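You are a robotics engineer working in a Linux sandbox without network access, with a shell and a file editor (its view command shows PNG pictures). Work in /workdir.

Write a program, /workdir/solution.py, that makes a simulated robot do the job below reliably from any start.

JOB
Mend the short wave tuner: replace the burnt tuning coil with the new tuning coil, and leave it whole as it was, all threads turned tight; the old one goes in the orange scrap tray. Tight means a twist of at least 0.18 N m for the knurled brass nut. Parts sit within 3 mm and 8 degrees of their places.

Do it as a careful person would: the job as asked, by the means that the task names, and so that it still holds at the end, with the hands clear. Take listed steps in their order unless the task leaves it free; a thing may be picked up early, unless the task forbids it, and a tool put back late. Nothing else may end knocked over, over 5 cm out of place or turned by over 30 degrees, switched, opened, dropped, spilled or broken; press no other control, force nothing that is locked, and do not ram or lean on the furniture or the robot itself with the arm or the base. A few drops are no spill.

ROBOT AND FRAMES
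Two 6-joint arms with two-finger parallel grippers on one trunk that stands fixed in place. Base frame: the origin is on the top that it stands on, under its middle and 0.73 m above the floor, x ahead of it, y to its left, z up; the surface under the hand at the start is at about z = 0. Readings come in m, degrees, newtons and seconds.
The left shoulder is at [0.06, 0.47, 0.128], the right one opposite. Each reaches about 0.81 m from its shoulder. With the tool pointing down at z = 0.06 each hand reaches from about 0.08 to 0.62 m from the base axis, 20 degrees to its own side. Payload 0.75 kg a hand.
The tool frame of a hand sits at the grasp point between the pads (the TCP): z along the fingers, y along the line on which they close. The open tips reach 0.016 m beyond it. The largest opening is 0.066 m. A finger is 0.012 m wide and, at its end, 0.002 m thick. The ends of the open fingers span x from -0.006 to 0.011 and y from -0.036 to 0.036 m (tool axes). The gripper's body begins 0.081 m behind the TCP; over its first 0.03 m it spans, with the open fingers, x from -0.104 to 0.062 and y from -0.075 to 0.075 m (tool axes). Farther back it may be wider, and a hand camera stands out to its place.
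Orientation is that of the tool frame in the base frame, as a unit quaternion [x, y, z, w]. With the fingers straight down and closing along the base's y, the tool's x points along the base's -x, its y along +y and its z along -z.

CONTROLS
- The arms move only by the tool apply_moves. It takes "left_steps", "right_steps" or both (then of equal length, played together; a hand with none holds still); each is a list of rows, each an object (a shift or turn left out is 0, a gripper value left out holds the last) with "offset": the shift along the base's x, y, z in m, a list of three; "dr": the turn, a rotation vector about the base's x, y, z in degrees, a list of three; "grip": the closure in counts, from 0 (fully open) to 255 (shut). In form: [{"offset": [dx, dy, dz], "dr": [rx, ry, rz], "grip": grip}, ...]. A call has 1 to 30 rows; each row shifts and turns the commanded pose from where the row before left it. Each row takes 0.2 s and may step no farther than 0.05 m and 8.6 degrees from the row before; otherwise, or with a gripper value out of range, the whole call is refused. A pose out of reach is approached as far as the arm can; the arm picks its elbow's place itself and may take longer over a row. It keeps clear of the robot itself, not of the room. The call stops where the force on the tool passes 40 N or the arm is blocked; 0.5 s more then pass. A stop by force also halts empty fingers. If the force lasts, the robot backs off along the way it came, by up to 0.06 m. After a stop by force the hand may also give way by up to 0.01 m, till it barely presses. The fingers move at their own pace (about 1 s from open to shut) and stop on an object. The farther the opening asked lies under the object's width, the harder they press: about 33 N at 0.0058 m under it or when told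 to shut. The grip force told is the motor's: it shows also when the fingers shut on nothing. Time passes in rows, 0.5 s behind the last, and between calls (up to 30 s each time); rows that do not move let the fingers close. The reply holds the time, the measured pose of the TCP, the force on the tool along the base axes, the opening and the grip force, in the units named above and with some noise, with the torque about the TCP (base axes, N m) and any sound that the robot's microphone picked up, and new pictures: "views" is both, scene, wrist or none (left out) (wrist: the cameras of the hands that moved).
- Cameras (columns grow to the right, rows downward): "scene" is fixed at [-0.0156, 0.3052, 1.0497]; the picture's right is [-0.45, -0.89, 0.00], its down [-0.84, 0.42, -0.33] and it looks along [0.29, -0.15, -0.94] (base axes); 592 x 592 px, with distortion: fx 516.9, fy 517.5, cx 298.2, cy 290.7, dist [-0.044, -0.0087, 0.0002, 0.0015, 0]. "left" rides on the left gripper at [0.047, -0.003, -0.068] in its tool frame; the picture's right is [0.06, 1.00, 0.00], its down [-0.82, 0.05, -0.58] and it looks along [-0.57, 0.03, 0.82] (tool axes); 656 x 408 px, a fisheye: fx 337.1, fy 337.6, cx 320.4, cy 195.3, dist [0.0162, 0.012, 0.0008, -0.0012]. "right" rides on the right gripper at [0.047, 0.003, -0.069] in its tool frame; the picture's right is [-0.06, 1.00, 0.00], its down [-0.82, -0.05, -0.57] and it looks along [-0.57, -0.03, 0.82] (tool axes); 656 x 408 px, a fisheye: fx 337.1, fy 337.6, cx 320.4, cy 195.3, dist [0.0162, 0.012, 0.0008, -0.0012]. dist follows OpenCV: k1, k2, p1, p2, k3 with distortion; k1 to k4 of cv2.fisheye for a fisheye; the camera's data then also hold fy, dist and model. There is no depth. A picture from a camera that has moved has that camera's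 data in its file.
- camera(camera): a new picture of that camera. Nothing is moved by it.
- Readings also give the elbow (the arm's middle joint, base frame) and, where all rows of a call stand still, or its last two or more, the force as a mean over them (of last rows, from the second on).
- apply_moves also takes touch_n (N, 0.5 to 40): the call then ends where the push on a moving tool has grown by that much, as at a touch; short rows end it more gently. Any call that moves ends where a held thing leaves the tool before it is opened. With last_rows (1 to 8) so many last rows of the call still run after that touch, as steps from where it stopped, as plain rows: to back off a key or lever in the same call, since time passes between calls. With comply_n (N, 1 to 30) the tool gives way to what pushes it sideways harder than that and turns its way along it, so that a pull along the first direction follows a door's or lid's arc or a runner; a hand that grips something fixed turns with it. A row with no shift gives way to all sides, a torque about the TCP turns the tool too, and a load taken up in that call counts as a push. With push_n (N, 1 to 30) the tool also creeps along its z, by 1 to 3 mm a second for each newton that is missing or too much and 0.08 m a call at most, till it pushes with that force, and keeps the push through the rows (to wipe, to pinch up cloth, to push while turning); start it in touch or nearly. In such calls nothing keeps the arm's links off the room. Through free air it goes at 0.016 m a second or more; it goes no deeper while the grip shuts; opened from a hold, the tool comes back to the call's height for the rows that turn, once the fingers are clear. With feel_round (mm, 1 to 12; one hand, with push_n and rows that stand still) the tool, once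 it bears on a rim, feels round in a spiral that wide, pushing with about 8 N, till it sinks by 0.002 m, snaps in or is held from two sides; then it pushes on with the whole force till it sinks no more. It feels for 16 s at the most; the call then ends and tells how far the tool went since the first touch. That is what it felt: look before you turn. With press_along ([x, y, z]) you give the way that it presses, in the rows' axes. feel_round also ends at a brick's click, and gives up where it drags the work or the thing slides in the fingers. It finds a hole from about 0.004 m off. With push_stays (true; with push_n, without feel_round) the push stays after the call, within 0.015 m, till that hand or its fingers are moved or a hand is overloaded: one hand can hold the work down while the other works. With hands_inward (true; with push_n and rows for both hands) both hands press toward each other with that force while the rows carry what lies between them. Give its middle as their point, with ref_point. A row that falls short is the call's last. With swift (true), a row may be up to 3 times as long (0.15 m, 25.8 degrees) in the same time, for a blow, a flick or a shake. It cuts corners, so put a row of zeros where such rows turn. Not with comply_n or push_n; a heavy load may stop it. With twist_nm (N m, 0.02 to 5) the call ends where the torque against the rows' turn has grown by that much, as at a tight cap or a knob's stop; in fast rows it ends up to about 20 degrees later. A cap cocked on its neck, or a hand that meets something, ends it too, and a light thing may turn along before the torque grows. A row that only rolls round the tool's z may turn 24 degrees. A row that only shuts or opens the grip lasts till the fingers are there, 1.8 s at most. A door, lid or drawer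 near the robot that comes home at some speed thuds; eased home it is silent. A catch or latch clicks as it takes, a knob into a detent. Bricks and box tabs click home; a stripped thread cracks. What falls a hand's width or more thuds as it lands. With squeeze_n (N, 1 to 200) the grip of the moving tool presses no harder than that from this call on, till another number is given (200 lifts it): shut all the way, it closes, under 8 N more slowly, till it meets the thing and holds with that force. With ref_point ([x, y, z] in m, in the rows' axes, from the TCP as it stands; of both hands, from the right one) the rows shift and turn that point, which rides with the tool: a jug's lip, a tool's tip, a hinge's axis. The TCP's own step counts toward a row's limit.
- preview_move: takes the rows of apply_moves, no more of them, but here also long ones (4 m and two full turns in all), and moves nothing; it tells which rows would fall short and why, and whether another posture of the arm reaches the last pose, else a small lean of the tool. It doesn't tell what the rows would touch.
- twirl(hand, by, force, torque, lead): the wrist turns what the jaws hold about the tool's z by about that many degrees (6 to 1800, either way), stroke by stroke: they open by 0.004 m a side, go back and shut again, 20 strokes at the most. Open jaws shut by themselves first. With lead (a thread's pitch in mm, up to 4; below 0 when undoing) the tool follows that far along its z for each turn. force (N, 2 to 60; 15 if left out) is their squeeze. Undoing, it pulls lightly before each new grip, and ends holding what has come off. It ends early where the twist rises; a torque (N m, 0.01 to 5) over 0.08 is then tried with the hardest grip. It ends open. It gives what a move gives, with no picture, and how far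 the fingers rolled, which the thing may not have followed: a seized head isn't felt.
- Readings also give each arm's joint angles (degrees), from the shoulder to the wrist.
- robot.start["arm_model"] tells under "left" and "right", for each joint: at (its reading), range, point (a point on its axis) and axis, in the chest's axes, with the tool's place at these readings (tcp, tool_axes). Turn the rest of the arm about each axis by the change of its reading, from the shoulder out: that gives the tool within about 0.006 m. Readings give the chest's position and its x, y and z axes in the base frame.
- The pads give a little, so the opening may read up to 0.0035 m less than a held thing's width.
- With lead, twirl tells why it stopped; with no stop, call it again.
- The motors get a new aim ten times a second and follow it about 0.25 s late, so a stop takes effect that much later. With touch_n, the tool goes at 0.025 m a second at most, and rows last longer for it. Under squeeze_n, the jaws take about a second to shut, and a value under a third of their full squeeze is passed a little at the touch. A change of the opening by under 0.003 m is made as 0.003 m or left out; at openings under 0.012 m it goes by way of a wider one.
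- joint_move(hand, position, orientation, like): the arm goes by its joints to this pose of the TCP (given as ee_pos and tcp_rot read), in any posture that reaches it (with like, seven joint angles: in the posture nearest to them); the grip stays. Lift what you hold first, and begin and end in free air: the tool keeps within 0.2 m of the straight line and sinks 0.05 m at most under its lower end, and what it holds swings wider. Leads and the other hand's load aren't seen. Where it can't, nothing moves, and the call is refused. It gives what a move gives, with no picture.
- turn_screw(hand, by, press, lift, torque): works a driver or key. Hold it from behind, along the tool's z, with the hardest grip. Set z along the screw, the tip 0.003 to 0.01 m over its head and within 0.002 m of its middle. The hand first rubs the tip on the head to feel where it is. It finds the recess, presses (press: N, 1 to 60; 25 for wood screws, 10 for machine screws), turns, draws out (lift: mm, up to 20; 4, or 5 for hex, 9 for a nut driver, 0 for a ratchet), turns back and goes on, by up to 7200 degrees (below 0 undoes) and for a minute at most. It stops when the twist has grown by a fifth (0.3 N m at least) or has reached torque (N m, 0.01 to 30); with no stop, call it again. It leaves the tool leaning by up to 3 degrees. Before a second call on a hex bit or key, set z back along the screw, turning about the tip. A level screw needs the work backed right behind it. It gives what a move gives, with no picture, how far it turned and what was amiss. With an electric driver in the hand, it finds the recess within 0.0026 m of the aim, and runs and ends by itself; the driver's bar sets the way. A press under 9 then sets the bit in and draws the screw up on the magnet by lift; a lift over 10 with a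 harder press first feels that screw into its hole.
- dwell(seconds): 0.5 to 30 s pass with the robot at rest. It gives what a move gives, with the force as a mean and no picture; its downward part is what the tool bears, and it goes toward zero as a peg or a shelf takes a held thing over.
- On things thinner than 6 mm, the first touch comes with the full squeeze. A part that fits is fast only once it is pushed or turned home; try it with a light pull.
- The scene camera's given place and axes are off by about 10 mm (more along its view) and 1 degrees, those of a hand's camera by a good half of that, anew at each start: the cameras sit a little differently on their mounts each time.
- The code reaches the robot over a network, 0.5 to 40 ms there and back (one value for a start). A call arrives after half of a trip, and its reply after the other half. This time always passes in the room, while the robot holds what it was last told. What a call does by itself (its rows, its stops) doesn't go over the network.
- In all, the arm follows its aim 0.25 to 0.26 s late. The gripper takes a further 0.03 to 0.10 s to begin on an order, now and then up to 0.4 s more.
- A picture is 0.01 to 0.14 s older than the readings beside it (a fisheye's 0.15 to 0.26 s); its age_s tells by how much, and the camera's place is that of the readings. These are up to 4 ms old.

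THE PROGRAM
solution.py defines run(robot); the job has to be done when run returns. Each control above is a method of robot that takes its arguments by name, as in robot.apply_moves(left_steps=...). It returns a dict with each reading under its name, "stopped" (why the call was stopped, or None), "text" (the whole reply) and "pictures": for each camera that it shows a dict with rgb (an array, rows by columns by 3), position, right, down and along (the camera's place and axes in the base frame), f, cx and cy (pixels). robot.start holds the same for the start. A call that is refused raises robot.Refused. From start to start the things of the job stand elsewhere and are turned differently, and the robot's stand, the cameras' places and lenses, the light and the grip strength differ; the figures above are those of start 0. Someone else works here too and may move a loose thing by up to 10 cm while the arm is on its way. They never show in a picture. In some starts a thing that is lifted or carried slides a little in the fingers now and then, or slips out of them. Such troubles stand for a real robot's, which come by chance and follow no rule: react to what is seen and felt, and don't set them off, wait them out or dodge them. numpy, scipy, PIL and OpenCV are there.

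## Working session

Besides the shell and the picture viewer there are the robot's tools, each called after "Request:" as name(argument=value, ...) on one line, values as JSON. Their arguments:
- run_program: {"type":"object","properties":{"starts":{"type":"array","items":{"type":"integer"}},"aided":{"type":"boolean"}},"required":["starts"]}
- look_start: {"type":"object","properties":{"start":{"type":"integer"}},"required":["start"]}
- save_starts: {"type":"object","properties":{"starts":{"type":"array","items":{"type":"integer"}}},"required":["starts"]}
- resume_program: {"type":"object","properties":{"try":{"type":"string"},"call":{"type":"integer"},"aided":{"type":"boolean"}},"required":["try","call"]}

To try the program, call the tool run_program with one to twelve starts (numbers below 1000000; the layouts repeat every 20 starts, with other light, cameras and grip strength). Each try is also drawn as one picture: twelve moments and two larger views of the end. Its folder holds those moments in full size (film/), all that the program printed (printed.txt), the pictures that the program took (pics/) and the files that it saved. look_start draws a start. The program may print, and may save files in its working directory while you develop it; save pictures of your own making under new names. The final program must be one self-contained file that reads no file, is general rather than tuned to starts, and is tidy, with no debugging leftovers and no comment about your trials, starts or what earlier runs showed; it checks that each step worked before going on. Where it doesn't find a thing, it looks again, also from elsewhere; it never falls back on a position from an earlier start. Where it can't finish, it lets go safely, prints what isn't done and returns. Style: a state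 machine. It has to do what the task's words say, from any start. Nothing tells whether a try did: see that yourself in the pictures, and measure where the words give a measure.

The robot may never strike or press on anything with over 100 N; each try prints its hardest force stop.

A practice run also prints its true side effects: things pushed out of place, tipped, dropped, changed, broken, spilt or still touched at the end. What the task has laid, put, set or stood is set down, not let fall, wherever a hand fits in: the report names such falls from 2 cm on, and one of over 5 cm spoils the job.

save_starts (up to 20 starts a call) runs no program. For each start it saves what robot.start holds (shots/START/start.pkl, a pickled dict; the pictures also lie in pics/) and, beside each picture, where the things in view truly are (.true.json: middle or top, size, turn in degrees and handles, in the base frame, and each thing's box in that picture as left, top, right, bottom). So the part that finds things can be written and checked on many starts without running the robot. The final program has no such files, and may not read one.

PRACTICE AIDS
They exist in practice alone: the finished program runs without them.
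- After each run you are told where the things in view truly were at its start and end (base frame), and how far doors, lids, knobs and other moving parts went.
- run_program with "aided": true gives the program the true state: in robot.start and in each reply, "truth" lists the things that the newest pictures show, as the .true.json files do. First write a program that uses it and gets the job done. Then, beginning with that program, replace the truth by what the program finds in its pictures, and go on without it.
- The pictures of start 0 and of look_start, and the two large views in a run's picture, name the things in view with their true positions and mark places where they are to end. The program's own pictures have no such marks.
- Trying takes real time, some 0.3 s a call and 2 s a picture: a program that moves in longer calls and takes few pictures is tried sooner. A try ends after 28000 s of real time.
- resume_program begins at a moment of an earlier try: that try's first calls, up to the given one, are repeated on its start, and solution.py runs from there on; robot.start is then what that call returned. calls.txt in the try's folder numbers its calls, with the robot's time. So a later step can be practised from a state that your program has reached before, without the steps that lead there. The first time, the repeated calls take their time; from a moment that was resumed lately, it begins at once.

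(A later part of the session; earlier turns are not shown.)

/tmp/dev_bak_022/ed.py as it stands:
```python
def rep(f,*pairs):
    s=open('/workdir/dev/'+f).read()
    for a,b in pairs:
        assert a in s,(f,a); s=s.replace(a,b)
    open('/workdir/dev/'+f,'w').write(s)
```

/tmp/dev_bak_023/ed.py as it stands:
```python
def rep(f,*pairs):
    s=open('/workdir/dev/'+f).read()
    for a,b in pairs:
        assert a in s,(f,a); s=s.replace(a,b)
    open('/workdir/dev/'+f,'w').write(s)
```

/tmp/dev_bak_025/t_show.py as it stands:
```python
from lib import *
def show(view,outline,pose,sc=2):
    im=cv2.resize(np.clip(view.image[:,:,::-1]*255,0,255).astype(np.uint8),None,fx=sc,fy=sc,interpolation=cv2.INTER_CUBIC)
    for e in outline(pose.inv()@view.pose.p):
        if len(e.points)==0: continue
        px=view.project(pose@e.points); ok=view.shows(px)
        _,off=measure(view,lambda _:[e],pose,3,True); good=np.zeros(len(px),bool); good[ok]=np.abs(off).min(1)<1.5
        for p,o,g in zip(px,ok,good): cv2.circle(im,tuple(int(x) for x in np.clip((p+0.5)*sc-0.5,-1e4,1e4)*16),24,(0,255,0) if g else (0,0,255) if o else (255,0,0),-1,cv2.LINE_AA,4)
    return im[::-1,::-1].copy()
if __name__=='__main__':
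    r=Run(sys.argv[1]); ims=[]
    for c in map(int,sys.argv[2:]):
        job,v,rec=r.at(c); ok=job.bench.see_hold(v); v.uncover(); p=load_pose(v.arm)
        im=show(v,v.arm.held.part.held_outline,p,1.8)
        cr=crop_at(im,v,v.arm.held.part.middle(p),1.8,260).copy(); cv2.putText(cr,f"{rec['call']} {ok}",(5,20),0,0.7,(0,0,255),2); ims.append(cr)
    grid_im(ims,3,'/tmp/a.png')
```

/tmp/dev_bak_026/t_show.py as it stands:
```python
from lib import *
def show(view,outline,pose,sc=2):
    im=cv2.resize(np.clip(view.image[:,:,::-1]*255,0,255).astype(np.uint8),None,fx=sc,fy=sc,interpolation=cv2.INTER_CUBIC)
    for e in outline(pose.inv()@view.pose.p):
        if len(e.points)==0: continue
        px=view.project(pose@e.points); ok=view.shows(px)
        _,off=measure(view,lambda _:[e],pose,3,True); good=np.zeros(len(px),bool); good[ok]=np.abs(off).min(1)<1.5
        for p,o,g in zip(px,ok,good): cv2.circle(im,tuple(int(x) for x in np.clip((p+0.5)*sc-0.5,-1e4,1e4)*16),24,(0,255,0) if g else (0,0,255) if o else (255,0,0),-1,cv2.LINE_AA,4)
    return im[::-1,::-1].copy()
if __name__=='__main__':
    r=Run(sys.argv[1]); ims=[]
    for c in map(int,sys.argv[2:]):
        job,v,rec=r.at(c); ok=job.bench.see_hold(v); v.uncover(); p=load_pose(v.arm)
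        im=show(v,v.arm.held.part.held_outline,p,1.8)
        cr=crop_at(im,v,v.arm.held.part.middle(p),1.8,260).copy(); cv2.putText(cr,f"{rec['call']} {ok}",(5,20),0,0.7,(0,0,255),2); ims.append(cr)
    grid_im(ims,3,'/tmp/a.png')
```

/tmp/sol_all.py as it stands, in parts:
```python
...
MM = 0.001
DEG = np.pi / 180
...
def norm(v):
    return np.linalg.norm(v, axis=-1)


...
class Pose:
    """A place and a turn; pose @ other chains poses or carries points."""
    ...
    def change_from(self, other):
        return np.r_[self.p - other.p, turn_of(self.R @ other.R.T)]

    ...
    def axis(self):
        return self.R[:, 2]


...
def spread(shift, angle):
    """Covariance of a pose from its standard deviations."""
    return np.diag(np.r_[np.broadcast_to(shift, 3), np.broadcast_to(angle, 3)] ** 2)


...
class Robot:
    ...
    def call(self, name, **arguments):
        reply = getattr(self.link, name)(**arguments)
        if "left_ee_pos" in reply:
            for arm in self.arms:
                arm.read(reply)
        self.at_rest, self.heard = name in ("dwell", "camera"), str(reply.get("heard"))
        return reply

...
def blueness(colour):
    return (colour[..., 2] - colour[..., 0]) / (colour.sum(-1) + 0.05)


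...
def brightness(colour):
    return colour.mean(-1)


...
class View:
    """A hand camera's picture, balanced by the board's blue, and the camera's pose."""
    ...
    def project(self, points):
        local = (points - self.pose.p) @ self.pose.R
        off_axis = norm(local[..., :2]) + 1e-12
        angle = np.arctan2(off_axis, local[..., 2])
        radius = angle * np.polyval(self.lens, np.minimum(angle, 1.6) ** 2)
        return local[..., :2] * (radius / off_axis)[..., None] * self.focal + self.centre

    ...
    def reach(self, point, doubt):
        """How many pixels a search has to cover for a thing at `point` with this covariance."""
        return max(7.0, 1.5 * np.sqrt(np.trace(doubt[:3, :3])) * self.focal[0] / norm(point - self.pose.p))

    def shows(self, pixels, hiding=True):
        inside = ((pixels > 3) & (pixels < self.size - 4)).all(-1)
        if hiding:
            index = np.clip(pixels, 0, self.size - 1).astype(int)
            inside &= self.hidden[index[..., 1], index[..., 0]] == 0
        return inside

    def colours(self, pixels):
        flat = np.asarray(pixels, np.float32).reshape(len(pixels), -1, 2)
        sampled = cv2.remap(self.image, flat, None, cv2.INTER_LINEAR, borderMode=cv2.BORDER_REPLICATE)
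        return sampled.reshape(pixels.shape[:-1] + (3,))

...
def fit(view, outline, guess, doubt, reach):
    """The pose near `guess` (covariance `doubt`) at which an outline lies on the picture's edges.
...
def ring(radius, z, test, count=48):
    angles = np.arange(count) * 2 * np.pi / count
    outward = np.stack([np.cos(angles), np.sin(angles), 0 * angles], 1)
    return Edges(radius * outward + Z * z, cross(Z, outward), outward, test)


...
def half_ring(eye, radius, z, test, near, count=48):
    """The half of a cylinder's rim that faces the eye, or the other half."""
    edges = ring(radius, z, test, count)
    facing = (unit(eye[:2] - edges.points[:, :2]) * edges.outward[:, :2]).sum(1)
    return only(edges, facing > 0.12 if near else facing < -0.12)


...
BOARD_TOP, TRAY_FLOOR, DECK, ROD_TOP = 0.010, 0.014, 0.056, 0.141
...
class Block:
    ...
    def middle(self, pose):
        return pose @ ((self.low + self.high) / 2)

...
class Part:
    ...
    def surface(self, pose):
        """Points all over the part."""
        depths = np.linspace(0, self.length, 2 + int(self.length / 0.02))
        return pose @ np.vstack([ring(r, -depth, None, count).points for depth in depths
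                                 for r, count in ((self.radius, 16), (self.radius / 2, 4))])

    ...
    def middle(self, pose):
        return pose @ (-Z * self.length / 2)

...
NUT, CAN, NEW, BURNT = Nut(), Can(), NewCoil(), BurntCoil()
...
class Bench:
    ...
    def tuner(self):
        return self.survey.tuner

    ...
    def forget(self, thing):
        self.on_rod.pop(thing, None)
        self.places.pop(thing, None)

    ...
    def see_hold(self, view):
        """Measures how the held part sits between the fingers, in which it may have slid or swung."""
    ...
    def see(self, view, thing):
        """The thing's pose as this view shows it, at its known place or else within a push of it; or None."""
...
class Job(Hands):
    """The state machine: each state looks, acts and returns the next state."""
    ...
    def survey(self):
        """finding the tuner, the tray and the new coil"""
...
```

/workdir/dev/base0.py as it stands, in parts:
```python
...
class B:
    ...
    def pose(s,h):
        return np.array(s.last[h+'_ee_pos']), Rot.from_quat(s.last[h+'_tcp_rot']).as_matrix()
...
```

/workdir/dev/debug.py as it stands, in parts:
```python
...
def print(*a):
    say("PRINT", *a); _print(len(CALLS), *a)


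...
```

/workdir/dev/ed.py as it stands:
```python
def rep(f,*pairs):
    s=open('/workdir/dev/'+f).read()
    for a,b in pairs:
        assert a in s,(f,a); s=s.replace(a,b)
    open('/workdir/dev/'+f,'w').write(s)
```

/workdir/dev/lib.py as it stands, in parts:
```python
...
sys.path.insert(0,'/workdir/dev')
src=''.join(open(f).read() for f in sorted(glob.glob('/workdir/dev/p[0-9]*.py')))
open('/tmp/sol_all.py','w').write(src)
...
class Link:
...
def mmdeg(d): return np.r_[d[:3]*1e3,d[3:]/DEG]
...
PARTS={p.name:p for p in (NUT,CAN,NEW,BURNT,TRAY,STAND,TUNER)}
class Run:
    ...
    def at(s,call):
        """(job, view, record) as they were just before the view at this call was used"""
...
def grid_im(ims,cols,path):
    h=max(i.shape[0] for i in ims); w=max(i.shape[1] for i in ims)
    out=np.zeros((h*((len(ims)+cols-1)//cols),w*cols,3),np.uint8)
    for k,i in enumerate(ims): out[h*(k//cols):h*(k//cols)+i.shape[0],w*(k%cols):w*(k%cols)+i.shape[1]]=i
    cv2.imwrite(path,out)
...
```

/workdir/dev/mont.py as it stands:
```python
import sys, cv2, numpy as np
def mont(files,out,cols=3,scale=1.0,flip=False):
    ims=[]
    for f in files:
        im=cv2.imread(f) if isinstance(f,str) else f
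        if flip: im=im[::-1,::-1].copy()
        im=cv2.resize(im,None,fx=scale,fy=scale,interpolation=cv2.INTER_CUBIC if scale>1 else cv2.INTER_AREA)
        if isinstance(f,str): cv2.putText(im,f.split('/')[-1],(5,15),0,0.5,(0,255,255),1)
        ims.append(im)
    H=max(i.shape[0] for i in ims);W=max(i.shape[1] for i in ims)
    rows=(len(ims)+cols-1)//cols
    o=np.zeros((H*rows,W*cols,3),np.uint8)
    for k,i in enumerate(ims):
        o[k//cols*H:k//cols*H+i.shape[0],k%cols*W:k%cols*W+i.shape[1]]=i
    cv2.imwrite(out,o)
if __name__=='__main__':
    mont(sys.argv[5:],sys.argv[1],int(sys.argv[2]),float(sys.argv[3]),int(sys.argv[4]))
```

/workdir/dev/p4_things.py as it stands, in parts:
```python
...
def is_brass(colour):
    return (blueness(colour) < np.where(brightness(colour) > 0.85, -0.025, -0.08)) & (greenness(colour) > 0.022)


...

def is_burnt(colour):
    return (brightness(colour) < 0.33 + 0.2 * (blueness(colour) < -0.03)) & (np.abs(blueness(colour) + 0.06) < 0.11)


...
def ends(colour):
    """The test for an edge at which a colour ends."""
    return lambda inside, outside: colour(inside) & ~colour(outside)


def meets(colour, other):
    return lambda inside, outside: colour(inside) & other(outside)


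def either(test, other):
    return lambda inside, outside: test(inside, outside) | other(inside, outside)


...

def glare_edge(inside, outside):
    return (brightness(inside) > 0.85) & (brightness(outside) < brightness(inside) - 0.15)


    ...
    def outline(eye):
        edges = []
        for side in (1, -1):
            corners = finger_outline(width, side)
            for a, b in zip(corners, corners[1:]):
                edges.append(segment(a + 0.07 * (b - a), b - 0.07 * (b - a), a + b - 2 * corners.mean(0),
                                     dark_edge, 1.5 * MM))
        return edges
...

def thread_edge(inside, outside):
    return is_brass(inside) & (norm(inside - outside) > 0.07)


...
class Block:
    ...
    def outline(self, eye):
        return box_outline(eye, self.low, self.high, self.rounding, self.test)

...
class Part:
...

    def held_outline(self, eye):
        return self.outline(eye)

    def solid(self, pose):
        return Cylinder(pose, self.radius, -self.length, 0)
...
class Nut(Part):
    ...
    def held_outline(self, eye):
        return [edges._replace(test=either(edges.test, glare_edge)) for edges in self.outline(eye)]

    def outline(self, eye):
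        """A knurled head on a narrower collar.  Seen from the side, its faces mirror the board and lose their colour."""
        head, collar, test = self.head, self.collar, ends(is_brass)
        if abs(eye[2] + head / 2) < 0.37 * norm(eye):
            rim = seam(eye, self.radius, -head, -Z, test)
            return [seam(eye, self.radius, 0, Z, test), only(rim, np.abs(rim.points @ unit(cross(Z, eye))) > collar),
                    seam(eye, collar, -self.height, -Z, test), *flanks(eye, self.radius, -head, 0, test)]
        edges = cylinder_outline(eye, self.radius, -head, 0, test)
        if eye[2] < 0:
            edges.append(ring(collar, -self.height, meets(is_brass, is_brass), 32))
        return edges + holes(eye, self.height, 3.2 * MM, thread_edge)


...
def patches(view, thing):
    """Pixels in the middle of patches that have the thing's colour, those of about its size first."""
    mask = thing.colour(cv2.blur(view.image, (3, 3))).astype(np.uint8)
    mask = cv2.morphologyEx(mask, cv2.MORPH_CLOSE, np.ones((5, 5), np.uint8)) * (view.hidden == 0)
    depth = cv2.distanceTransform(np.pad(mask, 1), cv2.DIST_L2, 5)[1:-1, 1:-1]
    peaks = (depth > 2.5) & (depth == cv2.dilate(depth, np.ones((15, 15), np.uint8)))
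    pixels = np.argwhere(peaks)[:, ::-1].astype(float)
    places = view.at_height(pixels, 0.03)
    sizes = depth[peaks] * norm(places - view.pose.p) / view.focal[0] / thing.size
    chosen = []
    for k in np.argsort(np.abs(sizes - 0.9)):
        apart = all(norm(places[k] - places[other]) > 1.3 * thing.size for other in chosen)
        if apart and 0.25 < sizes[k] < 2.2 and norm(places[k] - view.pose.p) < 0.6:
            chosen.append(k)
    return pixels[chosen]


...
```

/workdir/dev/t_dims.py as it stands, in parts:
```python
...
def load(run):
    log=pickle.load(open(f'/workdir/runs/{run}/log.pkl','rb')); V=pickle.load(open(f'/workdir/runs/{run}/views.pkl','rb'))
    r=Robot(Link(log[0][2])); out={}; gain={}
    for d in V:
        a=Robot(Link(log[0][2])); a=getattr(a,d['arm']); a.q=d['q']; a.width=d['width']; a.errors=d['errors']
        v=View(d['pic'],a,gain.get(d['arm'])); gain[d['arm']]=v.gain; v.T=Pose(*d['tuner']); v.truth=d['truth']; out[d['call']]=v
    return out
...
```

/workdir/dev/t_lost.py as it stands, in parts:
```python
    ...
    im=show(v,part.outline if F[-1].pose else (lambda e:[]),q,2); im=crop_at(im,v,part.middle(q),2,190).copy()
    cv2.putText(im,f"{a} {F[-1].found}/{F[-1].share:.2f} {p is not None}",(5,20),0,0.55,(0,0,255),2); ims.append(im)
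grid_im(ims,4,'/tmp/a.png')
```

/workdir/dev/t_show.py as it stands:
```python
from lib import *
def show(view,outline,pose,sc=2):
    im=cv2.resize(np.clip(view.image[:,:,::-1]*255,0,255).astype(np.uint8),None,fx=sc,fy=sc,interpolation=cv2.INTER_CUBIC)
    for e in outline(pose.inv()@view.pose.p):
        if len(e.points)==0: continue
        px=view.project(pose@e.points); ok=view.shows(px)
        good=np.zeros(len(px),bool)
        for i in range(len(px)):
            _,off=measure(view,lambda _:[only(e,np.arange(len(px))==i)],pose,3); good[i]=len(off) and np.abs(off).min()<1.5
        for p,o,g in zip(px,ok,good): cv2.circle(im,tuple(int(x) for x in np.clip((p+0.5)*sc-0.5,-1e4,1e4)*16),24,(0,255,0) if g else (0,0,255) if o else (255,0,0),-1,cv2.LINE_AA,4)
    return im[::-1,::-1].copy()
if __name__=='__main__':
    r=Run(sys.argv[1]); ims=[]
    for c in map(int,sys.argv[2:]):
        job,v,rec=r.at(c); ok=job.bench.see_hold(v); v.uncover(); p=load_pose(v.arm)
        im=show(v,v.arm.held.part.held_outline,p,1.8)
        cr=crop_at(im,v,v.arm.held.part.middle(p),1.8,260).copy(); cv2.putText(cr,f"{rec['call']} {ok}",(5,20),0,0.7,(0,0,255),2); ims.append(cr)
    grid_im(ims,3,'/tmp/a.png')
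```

```bash
cd /workdir/dev; cp -r /workdir/dev /tmp/dev_bak_031; cat > t_glare.py <<'E'
"""standing nut, seen in place and by search, under changed exposure"""
from lib import *
import lib,re
cv2.setNumThreads(1)
for run in sys.argv[1:]:
    r=Run(run)
    for rec in r.views:
        if rec['held'] or 'nut' not in rec['places']: continue
        tr=[x for x in rec['truth'] or [] if x['name']=='knurled brass nut' and 'centre' in x]
        job,v,_=r.at(rec['call']); p0=job.bench.places[NUT]
        if not tr or norm(NUT.middle(p0)-tr[0]['centre'])>0.008 or not v.shows(v.project(NUT.surface(p0))).all() or norm(p0.p-v.pose.p)>0.25: continue
        out=f"{run} {rec['call']:4d} d{norm(p0.p-v.pose.p):.2f} t{tr[0]['tilt']:3d}"; raw=rec['pic']['rgb']
        for k in (0.8,1,1.1,1.25):
            rec['pic']['rgb']=np.clip(raw*float(k),0,255).astype(np.uint8); out+=' |'
            for lost in (0,1):
                job,v,_=r.at(rec['call']); b=job.bench; b.survey.covariance*=0.02; b.board=np.array([[b.tuner.p[0]-.145,-.5],[.53,.6]])
                if lost: b.forget(NUT)
                F=[]; pl=lib.plausible; lib.plausible=lambda f:(F.append(f),pl(f))[1]
                p=b.see(v,NUT); lib.plausible=pl
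                out+=f" {F[-1].share:.2f}" + (' ----' if p is None else f" {norm(NUT.middle(p)-tr[0]['centre'])*1e3:3.1f}{'!' if abs(np.arccos(np.clip(p.axis[2],-1,1))/DEG-tr[0]['tilt'])>20 else ' '}")
        rec['pic']['rgb']=raw
        print(out)
E
python3 t_glare.py 031_start63 031_start61 029_start56
```

```text
031_start63  180 d0.20 t  0 | 0.41 5.8  0.00 ---- | 0.41 5.8  0.00 ---- | 0.21 ---- 0.00 ---- | 0.24 ---- 0.00 ----
031_start63  183 d0.19 t  0 | 0.60 6.1  0.00 ---- | 0.59 6.0  0.00 ---- | 0.29 ---- 0.00 ---- | 0.33 ---- 0.00 ----
031_start63  187 d0.12 t  0 | 0.35 ---- 0.00 ---- | 0.35 ---- 0.00 ---- | 0.25 ---- 0.00 ---- | 0.23 ---- 0.00 ----
031_start63  220 d0.25 t  0 | 0.97 7.0  0.97 7.1  | 0.97 7.0  0.97 7.1  | 0.86 6.8  0.86 6.8  | 0.43 6.6  0.00 ----
031_start63  372 d0.25 t  0 | 0.88 6.4  0.88 6.4  | 0.88 6.4  0.86 6.3  | 0.67 6.4  0.65 6.4  | 0.29 ---- 0.00 ----
031_start63  420 d0.19 t  0 | 0.64 6.1  0.70 6.0  | 0.60 6.0  0.66 6.0  | 0.29 ---- 0.00 ---- | 0.22 ---- 0.00 ----
031_start63  424 d0.12 t  0 | 0.14 ---- 0.00 ---- | 0.14 ---- 0.00 ---- | 0.14 ---- 0.00 ---- | 0.17 ---- 0.00 ----
031_start63  429 d0.19 t  0 | 0.53 6.2  0.59 6.1  | 0.52 6.2  0.56 6.1  | 0.29 ---- 0.00 ---- | 0.29 ---- 0.00 ----
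031_start63  433 d0.11 t  0 | 0.94 5.3  0.93 5.3  | 0.93 5.3  0.93 5.2  | 0.93 5.3  0.93 5.3  | 0.93 5.3  0.92 5.3 
031_start61  148 d0.20 t  0 | 0.90 2.6  0.89 2.6  | 0.90 2.6  0.89 2.6  | 0.73 2.6  0.70 2.7  | 0.50 2.7  0.00 ----
031_start61  151 d0.19 t  0 | 0.88 2.6  0.89 2.6  | 0.88 2.6  0.89 2.6  | 0.60 2.7  0.60 2.8  | 0.49 2.7  0.00 ----
031_start61  155 d0.13 t  0 | 0.70 3.2  0.00 ---- | 0.67 3.2  0.00 ---- | 0.35 ---- 0.00 ---- | 0.16 ---- 0.00 ----
031_start61  462 d0.19 t  0 | 0.91 2.8  0.91 2.9  | 0.92 2.8  0.91 2.9  | 0.94 3.0  0.93 2.9  | 0.99 2.9  0.99 2.9 
031_start61  466 d0.13 t  0 | 0.60 3.0  0.00 ---- | 0.60 2.9  0.00 ---- | 0.63 3.0  0.00 ---- | 0.51 2.9  0.00 ----
031_start61  490 d0.20 t 90 | 0.93 2.2  0.93 2.1  | 0.95 2.2  0.93 2.1  | 0.95 2.2  0.93 2.1  | 0.95 2.2  0.95 2.1 
031_start61  493 d0.18 t 90 | 1.00 4.3  1.00 4.2  | 1.00 4.3  1.00 4.2  | 1.00 4.3  1.00 4.2  | 1.00 4.3  1.00 4.2 
031_start61  497 d0.20 t 90 | 0.91 2.4  0.89 2.3  | 0.91 2.5  0.89 2.3  | 0.91 2.5  0.91 2.5  | 0.91 2.5  0.89 2.2 
031_start61  500 d0.18 t 90 | 1.00 4.3  1.00 4.3  | 1.00 4.3  1.00 4.3  | 1.00 4.3  1.00 4.3  | 1.00 4.3  1.00 4.3 
031_start61  504 d0.12 t 90 | 1.00 3.3  0.99 3.3  | 1.00 3.3  0.99 3.3  | 1.00 3.3  0.99 3.3  | 1.00 3.3  0.99 3.3 
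029_start56  191 d0.19 t  0 | 0.79 4.7  0.77 4.7  | 0.79 4.7  0.79 4.8  | 0.41 4.3  0.00 ---- | 0.33 ---- 0.00 ----
```

```bash
cd /workdir/dev; cat > /tmp/e.py <<'E'
from ed import rep
rep('p4_things.py',
('''def glare_edge(inside, outside):
    return (brightness(inside) > 0.85) & (brightness(outside) < brightness(inside) - 0.15)
''','''def brass_edge(inside, outside):
    """Where brass ends; a face that mirrors a lamp is white, but brighter than all around it."""
    glaring = (brightness(inside) > 0.78) & (brightness(outside) < 0.96 * brightness(inside))
    return (is_brass(inside) | glaring) & ~is_brass(outside)
'''),
('''def thread_edge(inside, outside):
    return is_brass(inside) & (norm(inside - outside) > 0.07)
''','''def thread_edge(inside, outside):
    return (is_brass(inside) | is_brass(outside) & (brightness(inside) > 0.78)) & (norm(inside - outside) > 0.07)
'''),
('''    def held_outline(self, eye):
        return [edges._replace(test=either(edges.test, glare_edge)) for edges in self.outline(eye)]

''',''),
('head, collar, test = self.head, self.collar, ends(is_brass)','head, collar, test = self.head, self.collar, brass_edge'),
('''        if eye[2] < 0:
            edges.append(ring(collar, -self.height, meets(is_brass, is_brass), 32))
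''','''        edges.append(ring(collar, -self.height, meets(is_brass, is_brass), 32) if eye[2] < 0
                     else half_ring(eye, self.radius - 0.4 * MM, 0, thread_edge, True))
'''),
('0.25 < sizes[k] < 2.2','0.18 < sizes[k] < 2.2'),
)
E
PYTHONPATH=. python3 /tmp/e.py; python3 t_glare.py 031_start63 031_start61 029_start56
```

```text
031_start63  180 d0.20 t  0 | 0.89 6.0  0.88 6.0  | 0.89 6.0  0.88 6.0  | 0.57 5.6  0.55 5.5  | 0.22 ---- 0.00 ----
031_start63  183 d0.19 t  0 | 0.91 6.0  0.91 6.0  | 0.91 6.0  0.93 6.0  | 0.63 5.7  0.62 5.6  | 0.25 ---- 0.00 ----
031_start63  187 d0.12 t  0 | 0.82 6.1  0.83 6.2  | 0.81 6.1  0.83 6.1  | 0.61 6.3  0.00 ---- | 0.19 ---- 0.00 ----
031_start63  220 d0.25 t  0 | 1.00 6.9  0.99 7.0  | 0.99 6.9  0.99 7.0  | 0.96 6.9  0.96 6.9  | 0.34 ---- 0.00 ----
031_start63  372 d0.25 t  0 | 0.97 6.4  0.97 6.4  | 0.97 6.4  0.97 6.4  | 0.74 6.5  0.73 6.5  | 0.23 ---- 0.00 ----
031_start63  420 d0.19 t  0 | 0.89 5.8  0.88 5.8  | 0.88 5.8  0.88 5.8  | 0.71 5.7  0.72 5.6  | 0.19 ---- 0.00 ----
031_start63  424 d0.12 t  0 | 0.77 5.7  0.78 5.7  | 0.75 5.7  0.78 5.7  | 0.53 5.7  0.54 5.7  | 0.44 5.8  0.00 ----
031_start63  429 d0.19 t  0 | 0.90 6.0  0.91 6.0  | 0.91 6.0  0.91 6.0  | 0.70 5.8  0.71 5.7  | 0.23 ---- 0.00 ----
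031_start63  433 d0.11 t  0 | 0.85 5.3  0.85 5.2  | 0.84 5.3  0.87 5.2  | 0.85 5.3  0.87 5.2  | 0.87 5.3  0.85 5.3 
031_start61  148 d0.20 t  0 | 0.91 2.6  0.92 2.6  | 0.91 2.6  0.92 2.6  | 0.90 2.6  0.91 2.6  | 0.72 2.5  0.72 2.5 
031_start61  151 d0.19 t  0 | 0.90 2.6  0.91 2.6  | 0.90 2.6  0.91 2.6  | 0.87 2.6  0.88 2.6  | 0.52 2.7  0.00 ----
031_start61  155 d0.13 t  0 | 0.79 3.2  0.80 3.2  | 0.76 3.2  0.79 3.2  | 0.71 3.0  0.68 3.1  | 0.26 ---- 0.00 ----
031_start61  462 d0.19 t  0 | 0.92 2.9  0.93 2.9  | 0.92 2.9  0.93 2.9  | 0.93 3.0  0.96 3.0  | 0.99 3.0  0.99 3.0 
031_start61  466 d0.13 t  0 | 0.50 3.0  0.00 ---- | 0.55 3.0  0.00 ---- | 0.73 3.0  0.73 3.1  | 0.62 3.1  0.61 3.1 
031_start61  490 d0.20 t 90 | 0.93 2.2  0.93 2.1  | 0.95 2.2  0.93 2.1  | 0.95 2.2  0.93 2.1  | 0.95 2.2  0.95 2.1 
031_start61  493 d0.18 t 90 | 0.94 4.4  0.95 4.4  | 0.95 4.4  0.95 4.4  | 0.95 4.4  0.95 4.4  | 0.95 4.4  0.95 4.4 
031_start61  497 d0.20 t 90 | 0.91 2.4  0.89 2.3  | 0.91 2.5  0.89 2.3  | 0.91 2.5  0.91 2.5  | 0.91 2.5  0.89 2.2 
031_start61  500 d0.18 t 90 | 0.95 4.5  0.96 4.5  | 0.95 4.5  0.96 4.5  | 0.95 4.5  0.96 4.5  | 0.95 4.5  0.96 4.5 
031_start61  504 d0.12 t 90 | 0.97 3.2  0.96 3.2  | 0.97 3.2  0.96 3.2  | 0.97 3.2  0.96 3.2  | 0.97 3.2  0.97 3.2 
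029_start56  191 d0.19 t  0 | 0.92 4.6  0.92 4.6  | 0.92 4.6  0.92 4.6  | 0.86 4.6  0.86 4.6  | 0.48 4.0  0.00 ----
```

```bash
cd /workdir/dev; cat > /tmp/ex.py <<'E'
from lib import *
def bench(d):
    job=Job(Link(d)); out=[]
    for arm in job.robot.arms:
        v=View(d['pictures'][arm.name],arm); 
        pts=np.array([[x,y,0] for x in np.linspace(.12,.18,6) for y in np.linspace(-.3,.4,60)])
        px=v.project(pts); ok=v.shows(px); c=v.colours(px[ok][None])[0]/v.gain*255
        c=c[c.mean(1)>110]
        out.append((round(float(1/v.gain.mean()),2),np.percentile(c[:,:2].mean(1),[50,90]).round() if len(c) else None))
    return out
R=[]
for f in sorted(glob.glob('/workdir/shots/*/start.pkl')):
    R+=[(g,b,f.split('/')[-2]) for g,b in bench(pickle.load(open(f,'rb')))]
R.sort(key=lambda x:-x[0])
print([f"{g} {b} {n}" for g,b,n in R[:24]]); print(np.percentile([r[0] for r in R],[0,10,50,90,100]))
for n in ('031_start63','031_start61','029_start56'): print(n,bench(Run(n).d['start']))
E
PYTHONPATH=. python3 /tmp/ex.py
```

```text
Traceback (most recent call last):
  File "/tmp/ex.py", line 1, in <module>
    from lib import *
  File "/workdir/dev/lib.py", line 5, in <module>
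    exec(compile(src,'/tmp/sol_all.py','exec'))
    ~~~~^^^^^^^^^^^^^^^^^^^^^^^^^^^^^^^^^^^^^^^
  File "/tmp/sol_all.py", line 12, in <module>
    import cv2
ModuleNotFoundError: No module named 'cv2'
```

```bash
cd /workdir/dev; sed -i 's|c=v.colours(px\[ok\]\[None\])\[0\]/v.gain\*255|c=(v.colours(px[None])[0]/v.gain*255)[ok]|' t_expo.py; python3 t_expo.py
```

```text
['1.14 None 100', '1.13 None 9', '1.11 [244. 244.] 9', '1.1 None 18', '1.07 None 108', '1.07 None 119', '1.07 None 129', '1.07 None 4', '1.06 None 4', '1.05 None 1', '1.05 None 123', '1.04 None 107', '1.04 None 127', '1.02 None 11', '1.02 None 115', '1.0 None 1', '1.0 None 100', '1.0 None 114', '1.0 None 125', '1.0 None 13', '1.0 [137. 137.] 137', '0.99 None 134', '0.99 [211. 214.] 135', '0.99 None 15']
[0.54 0.75 0.88 1.04 1.14]
031_start63 [(0.91, None), (0.96, None)]
031_start61 [(0.99, None), (0.84, None)]
029_start56 [(0.85, None), (0.82, None)]
```

```bash
cd /workdir/dev; cat > /tmp/e.py <<'E'
from ed import rep
rep('p4_things.py',
('''glaring = (brightness(inside) > 0.78) & (brightness(outside) < 0.96 * brightness(inside))
    return (is_brass(inside) | glaring) & ~is_brass(outside)''','''return (is_brass(inside) | is_white(inside) & (brightness(outside) < 0.96 * brightness(inside))) & ~is_brass(outside)'''),
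('is_brass(outside) & (brightness(inside) > 0.78))','is_white(inside) & is_brass(outside))'),
('''def is_burnt(''','''def is_white(colour):
    return (np.abs(blueness(colour)) < 0.09) & (brightness(colour) > 0.68)


def is_burnt('''),
)
E
PYTHONPATH=.:$PYTHONPATH python3 /tmp/e.py; python3 t_glare.py 031_start63 031_start61 029_start56
```

```text
031_start63  180 d0.20 t  0 | 0.89 6.0  0.88 6.0  | 0.89 6.0  0.88 6.0  | 0.78 5.9  0.81 5.9  | 0.51 5.7  0.00 ----
031_start63  183 d0.19 t  0 | 0.91 6.0  0.91 6.0  | 0.91 6.0  0.93 6.0  | 0.81 5.9  0.79 5.9  | 0.60 5.6  0.58 5.6 
031_start63  187 d0.12 t  0 | 0.82 6.1  0.83 6.2  | 0.81 6.1  0.83 6.1  | 0.70 6.2  0.70 6.3  | 0.48 6.1  0.00 ----
031_start63  220 d0.25 t  0 | 1.00 6.9  0.99 7.0  | 0.99 6.9  0.99 7.0  | 0.96 6.9  0.96 6.9  | 0.71 7.0  0.72 7.0 
031_start63  372 d0.25 t  0 | 0.97 6.4  0.97 6.4  | 0.97 6.4  0.97 6.4  | 0.84 6.4  0.82 6.5  | 0.58 6.4  0.58 6.4 
031_start63  420 d0.19 t  0 | 0.89 5.8  0.88 5.8  | 0.88 5.8  0.88 5.8  | 0.79 5.8  0.81 5.7  | 0.57 5.5  0.60 5.6 
031_start63  424 d0.12 t  0 | 0.77 5.7  0.78 5.7  | 0.75 5.7  0.78 5.7  | 0.53 5.7  0.54 5.7  | 0.44 5.8  0.00 ----
031_start63  429 d0.19 t  0 | 0.90 6.0  0.91 6.0  | 0.91 6.0  0.91 6.0  | 0.87 5.9  0.88 5.9  | 0.60 5.7  0.60 5.6 
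031_start63  433 d0.11 t  0 | 0.85 5.3  0.85 5.2  | 0.84 5.3  0.87 5.2  | 0.85 5.3  0.87 5.2  | 0.87 5.3  0.85 5.3 
031_start61  148 d0.20 t  0 | 0.91 2.6  0.92 2.6  | 0.91 2.6  0.92 2.6  | 0.90 2.6  0.91 2.6  | 0.87 2.5  0.84 2.5 
031_start61  151 d0.19 t  0 | 0.90 2.6  0.91 2.6  | 0.90 2.6  0.91 2.6  | 0.87 2.6  0.88 2.6  | 0.82 2.4  0.80 2.4 
031_start61  155 d0.13 t  0 | 0.79 3.2  0.80 3.2  | 0.76 3.2  0.79 3.2  | 0.71 3.0  0.69 3.1  | 0.45 3.0  0.00 ----
031_start61  462 d0.19 t  0 | 0.92 2.9  0.93 2.9  | 0.92 2.9  0.93 2.9  | 0.93 3.0  0.96 3.0  | 0.99 3.0  0.99 3.0 
031_start61  466 d0.13 t  0 | 0.50 3.0  0.00 ---- | 0.71 3.0  0.73 3.1  | 0.73 3.0  0.74 3.1  | 0.62 3.1  0.61 3.1 
031_start61  490 d0.20 t 90 | 0.93 2.2  0.93 2.1  | 0.95 2.2  0.93 2.1  | 0.95 2.2  0.93 2.1  | 0.95 2.2  0.95 2.1 
031_start61  493 d0.18 t 90 | 0.94 4.4  0.95 4.4  | 0.95 4.4  0.95 4.4  | 0.95 4.4  0.95 4.4  | 0.95 4.4  0.95 4.4 
031_start61  497 d0.20 t 90 | 0.91 2.4  0.89 2.3  | 0.91 2.5  0.89 2.3  | 0.91 2.5  0.91 2.5  | 0.91 2.5  0.89 2.2 
031_start61  500 d0.18 t 90 | 0.95 4.5  0.96 4.5  | 0.95 4.5  0.96 4.5  | 0.95 4.5  0.96 4.5  | 0.95 4.5  0.96 4.5 
031_start61  504 d0.12 t 90 | 0.97 3.2  0.96 3.2  | 0.97 3.2  0.96 3.2  | 0.97 3.2  0.96 3.2  | 0.97 3.2  0.97 3.2 
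029_start56  191 d0.19 t  0 | 0.92 4.6  0.92 4.6  | 0.92 4.6  0.92 4.6  | 0.86 4.6  0.86 4.6  | 0.74 4.5  0.76 4.5 
```

```bash
cd /workdir/dev; R="031_start63 031_start61 029_start56"; python3 t_reg.py $R; python3 t_false.py nut 1 $R; cd /tmp/dev_bak_031 && sed -i 's|/workdir/dev/p\[0-9\]|/tmp/dev_bak_031/p[0-9]|; s|sys.path.insert(0,./workdir/dev.)||' lib.py && echo OLD && python3 t_reg.py $R | grep nut; python3 t_false.py nut 1 $R
```

```text
('hold', 'burnt coil', '') 6 med [1.93 1.49 0.71 0.  ] min share 0.65
('hold', 'can', '') 14 med [1.56 0.28 0.88 0.  ] min share 0.82
('hold', 'new coil', '') 13 med [1.13 0.51 0.71 0.  ] min share 0.63
('hold', 'nut', '') 17 med [2.06 0.95 0.82 0.  ] min share 0.49
('see ', 'burnt coil', '') 4 med [4.49 1.34 0.77 0.  ] min share 0.63
('see ', 'burnt coil', 'rod') 12 med [1.53 2.39 0.83 0.  ] min share 0.67
('see ', 'can', '') 11 med [1.61 0.38 0.82 0.  ] min share 0.59
('see ', 'can', 'rod') 8 med [1.15 0.28 0.73 0.  ] min share 0.69
('see ', 'new coil', '') 11 med [1.56 0.24 0.85 0.  ] min share 0.73
('see ', 'new coil', 'rod') 6 med [1.14 0.89 0.61 0.  ] min share 0.53
('see ', 'nut', '') 26 med [1.48 0.83 0.91 0.  ] min share 0.71
('see ', 'nut', 'rod') 60 med [0.68 0.71 0.87 0.  ] min share 0.8
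('nut', 'lie', 'ok') 5 [0.89 0.91 0.95]
('nut', 'out', 'FALSE') 8 031_start63:338(66/0.75) 031_start63:341(61/0.69) 031_start63:345(62/0.7) 031_start61:377(64/0.69) 031_start61:380(66/0.73) 031_start61:384(67/0.74) 031_start61:413(58/0.62) 029_start56:29(38/0.63)
('nut', 'out', 'none') 35 
('nut', 'out', 'ok') 45 [0.8  0.83 0.87]
('nut', 'stand', 'ok') 34 [0.73 0.8  0.92]
35 s
OLD
('hold', 'nut', '') 17 med [1.7  1.57 0.88 0.  ] min share 0.73
('see ', 'nut', '') 22 med [1.62 1.17 0.89 0.  ] min share 0.41
('see ', 'nut', 'rod') 60 med [0.61 0.93 0.93 0.  ] min share 0.82
('nut', 'lie', 'ok') 5 [0.89 0.91 0.99]
('nut', 'out', 'none') 43 
('nut', 'out', 'ok') 45 [0.78 0.88 0.93]
('nut', 'stand', 'none') 8 031_start63:180(0/0.0) 031_start63:183(0/0.0) 031_start63:187(0/0.0) 031_start63:424(0/0.0) 031_start61:155(0/0.0) 031_start61:173(0/0.0) 031_start61:176(0/0.0) 031_start61:466(0/0.0)
('nut', 'stand', 'ok') 26 [0.56 0.82 0.95]
25 s
```

```bash
cd /workdir/dev; cat > t_tun.py <<'E'
from t_show import *
r=Run(sys.argv[1]); ims=[]
for c in map(int,sys.argv[2:]):
    job,v,rec=r.at(c); b=job.bench; b.survey.covariance*=0.02
    if v.arm.held: b.see_hold(v)
    doubt=4*b.survey.doubt(v,b.tuner.p)+spread(1*MM,0.4*DEG)
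    f=fit(v,b.tuner_outline,b.tuner,doubt,v.reach(b.tuner.p+Z*DECK,doubt)); print(c,f.found,f.share,mmdeg(f.pose.change_from(b.tuner)),b.on_rod,v.gain)
    ims.append(show(v,b.tuner_outline,f.pose,1.6))
grid_im(ims,2,'/tmp/a.png')
E
python3 t_tun.py 031_start61 316
```

```text
316 19 0.5428571428571428 [-0.4   1.86  1.84 -0.03  0.14  0.01] {} [1.16 1.09 1.11]
```

```bash
cd /workdir/dev; cp /tmp/a.png /tmp/b.png; cat t_miss.py; cat > t_srch.py <<'E'
"""t_srch.py part RUN:call... : forget the part, search, and draw what is found"""
from t_show import *
import lib
part=PARTS[sys.argv[1]]; ims=[]; R={}
for a in sys.argv[2:]:
    run,c=a.split(':'); r=R.setdefault(run,None) or Run(run); R[run]=r
    job,v,rec=r.at(int(c)); b=job.bench; b.survey.covariance*=0.02; b.board=np.array([[b.tuner.p[0]-.145,b.tuner.p[1]-.42],[.535,b.tuner.p[1]+.48]])
    b.forget(part)
    F=[]; pl=lib.plausible; lib.plausible=lambda f:(F.append(f),pl(f))[1]
    p=b.see(v,part); lib.plausible=pl
    im=show(v,part.outline if F[-1].pose else (lambda e:[]),F[-1].pose or Pose(),0.8)
    cv2.putText(im,f"{a} {F[-1].found}/{F[-1].share:.2f} {p is not None}",(5,20),0,0.7,(0,0,255),2); ims.append(im)
grid_im(ims,3,'/tmp/a.png')
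E
python3 t_srch.py nut 031_start63:338 031_start63:345 031_start61:377 031_start61:384 031_start61:413 029_start56:29
```

```text
"""t_miss.py part RUN:call... : whole views with the patches and the truth marked"""
from t_show import *
TRUE={NUT:"knurled brass nut",CAN:"screening can",NEW:"new tuning coil",BURNT:"burnt tuning coil"}
part=PARTS[sys.argv[1]]; ims=[]
for a in sys.argv[2:]:
    run,c=a.split(':'); job,v,rec=Run(run).at(int(c)); b=job.bench; b.forget(part); b.board=np.array([[b.tuner.p[0]-.145,b.tuner.p[1]-.42],[.535,b.tuner.p[1]+.48]])
    t=[x for x in rec['truth'] if x['name']==TRUE[part]]; c0=np.array(t[0]['centre']) if t else np.zeros(3)
    P=[p for p in patches(v,part) if b.may_be_at(part,v.at_height(p,.04))]
    g=search(v,part,part.outline,list(b.guesses(v,part)),part.doubt,lambda p:b.could_show(v,part,p))
    print(a,[int(norm(v.at_height(p,c0[2])-c0)*1e3) for p in P],g.found,round(g.share,2),g.pose and ((part.middle(g.pose)-c0)*1e3).round())
    im=show(v,part.outline if g.pose else (lambda e:[]),g.pose or Pose(),0.7)
    for k,p in enumerate(P): cv2.putText(im,str(k),tuple(((v.size-1-p)*0.7).astype(int)),0,0.4,(255,0,255),1)
    cv2.circle(im,tuple(((v.size-1-v.project(c0))*0.7).astype(int)),25,(0,255,255),1); cv2.putText(im,a,(5,15),0,0.5,(0,0,255),2)
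    ims.append(im)
grid_im(ims,3,'/tmp/a.png')
```

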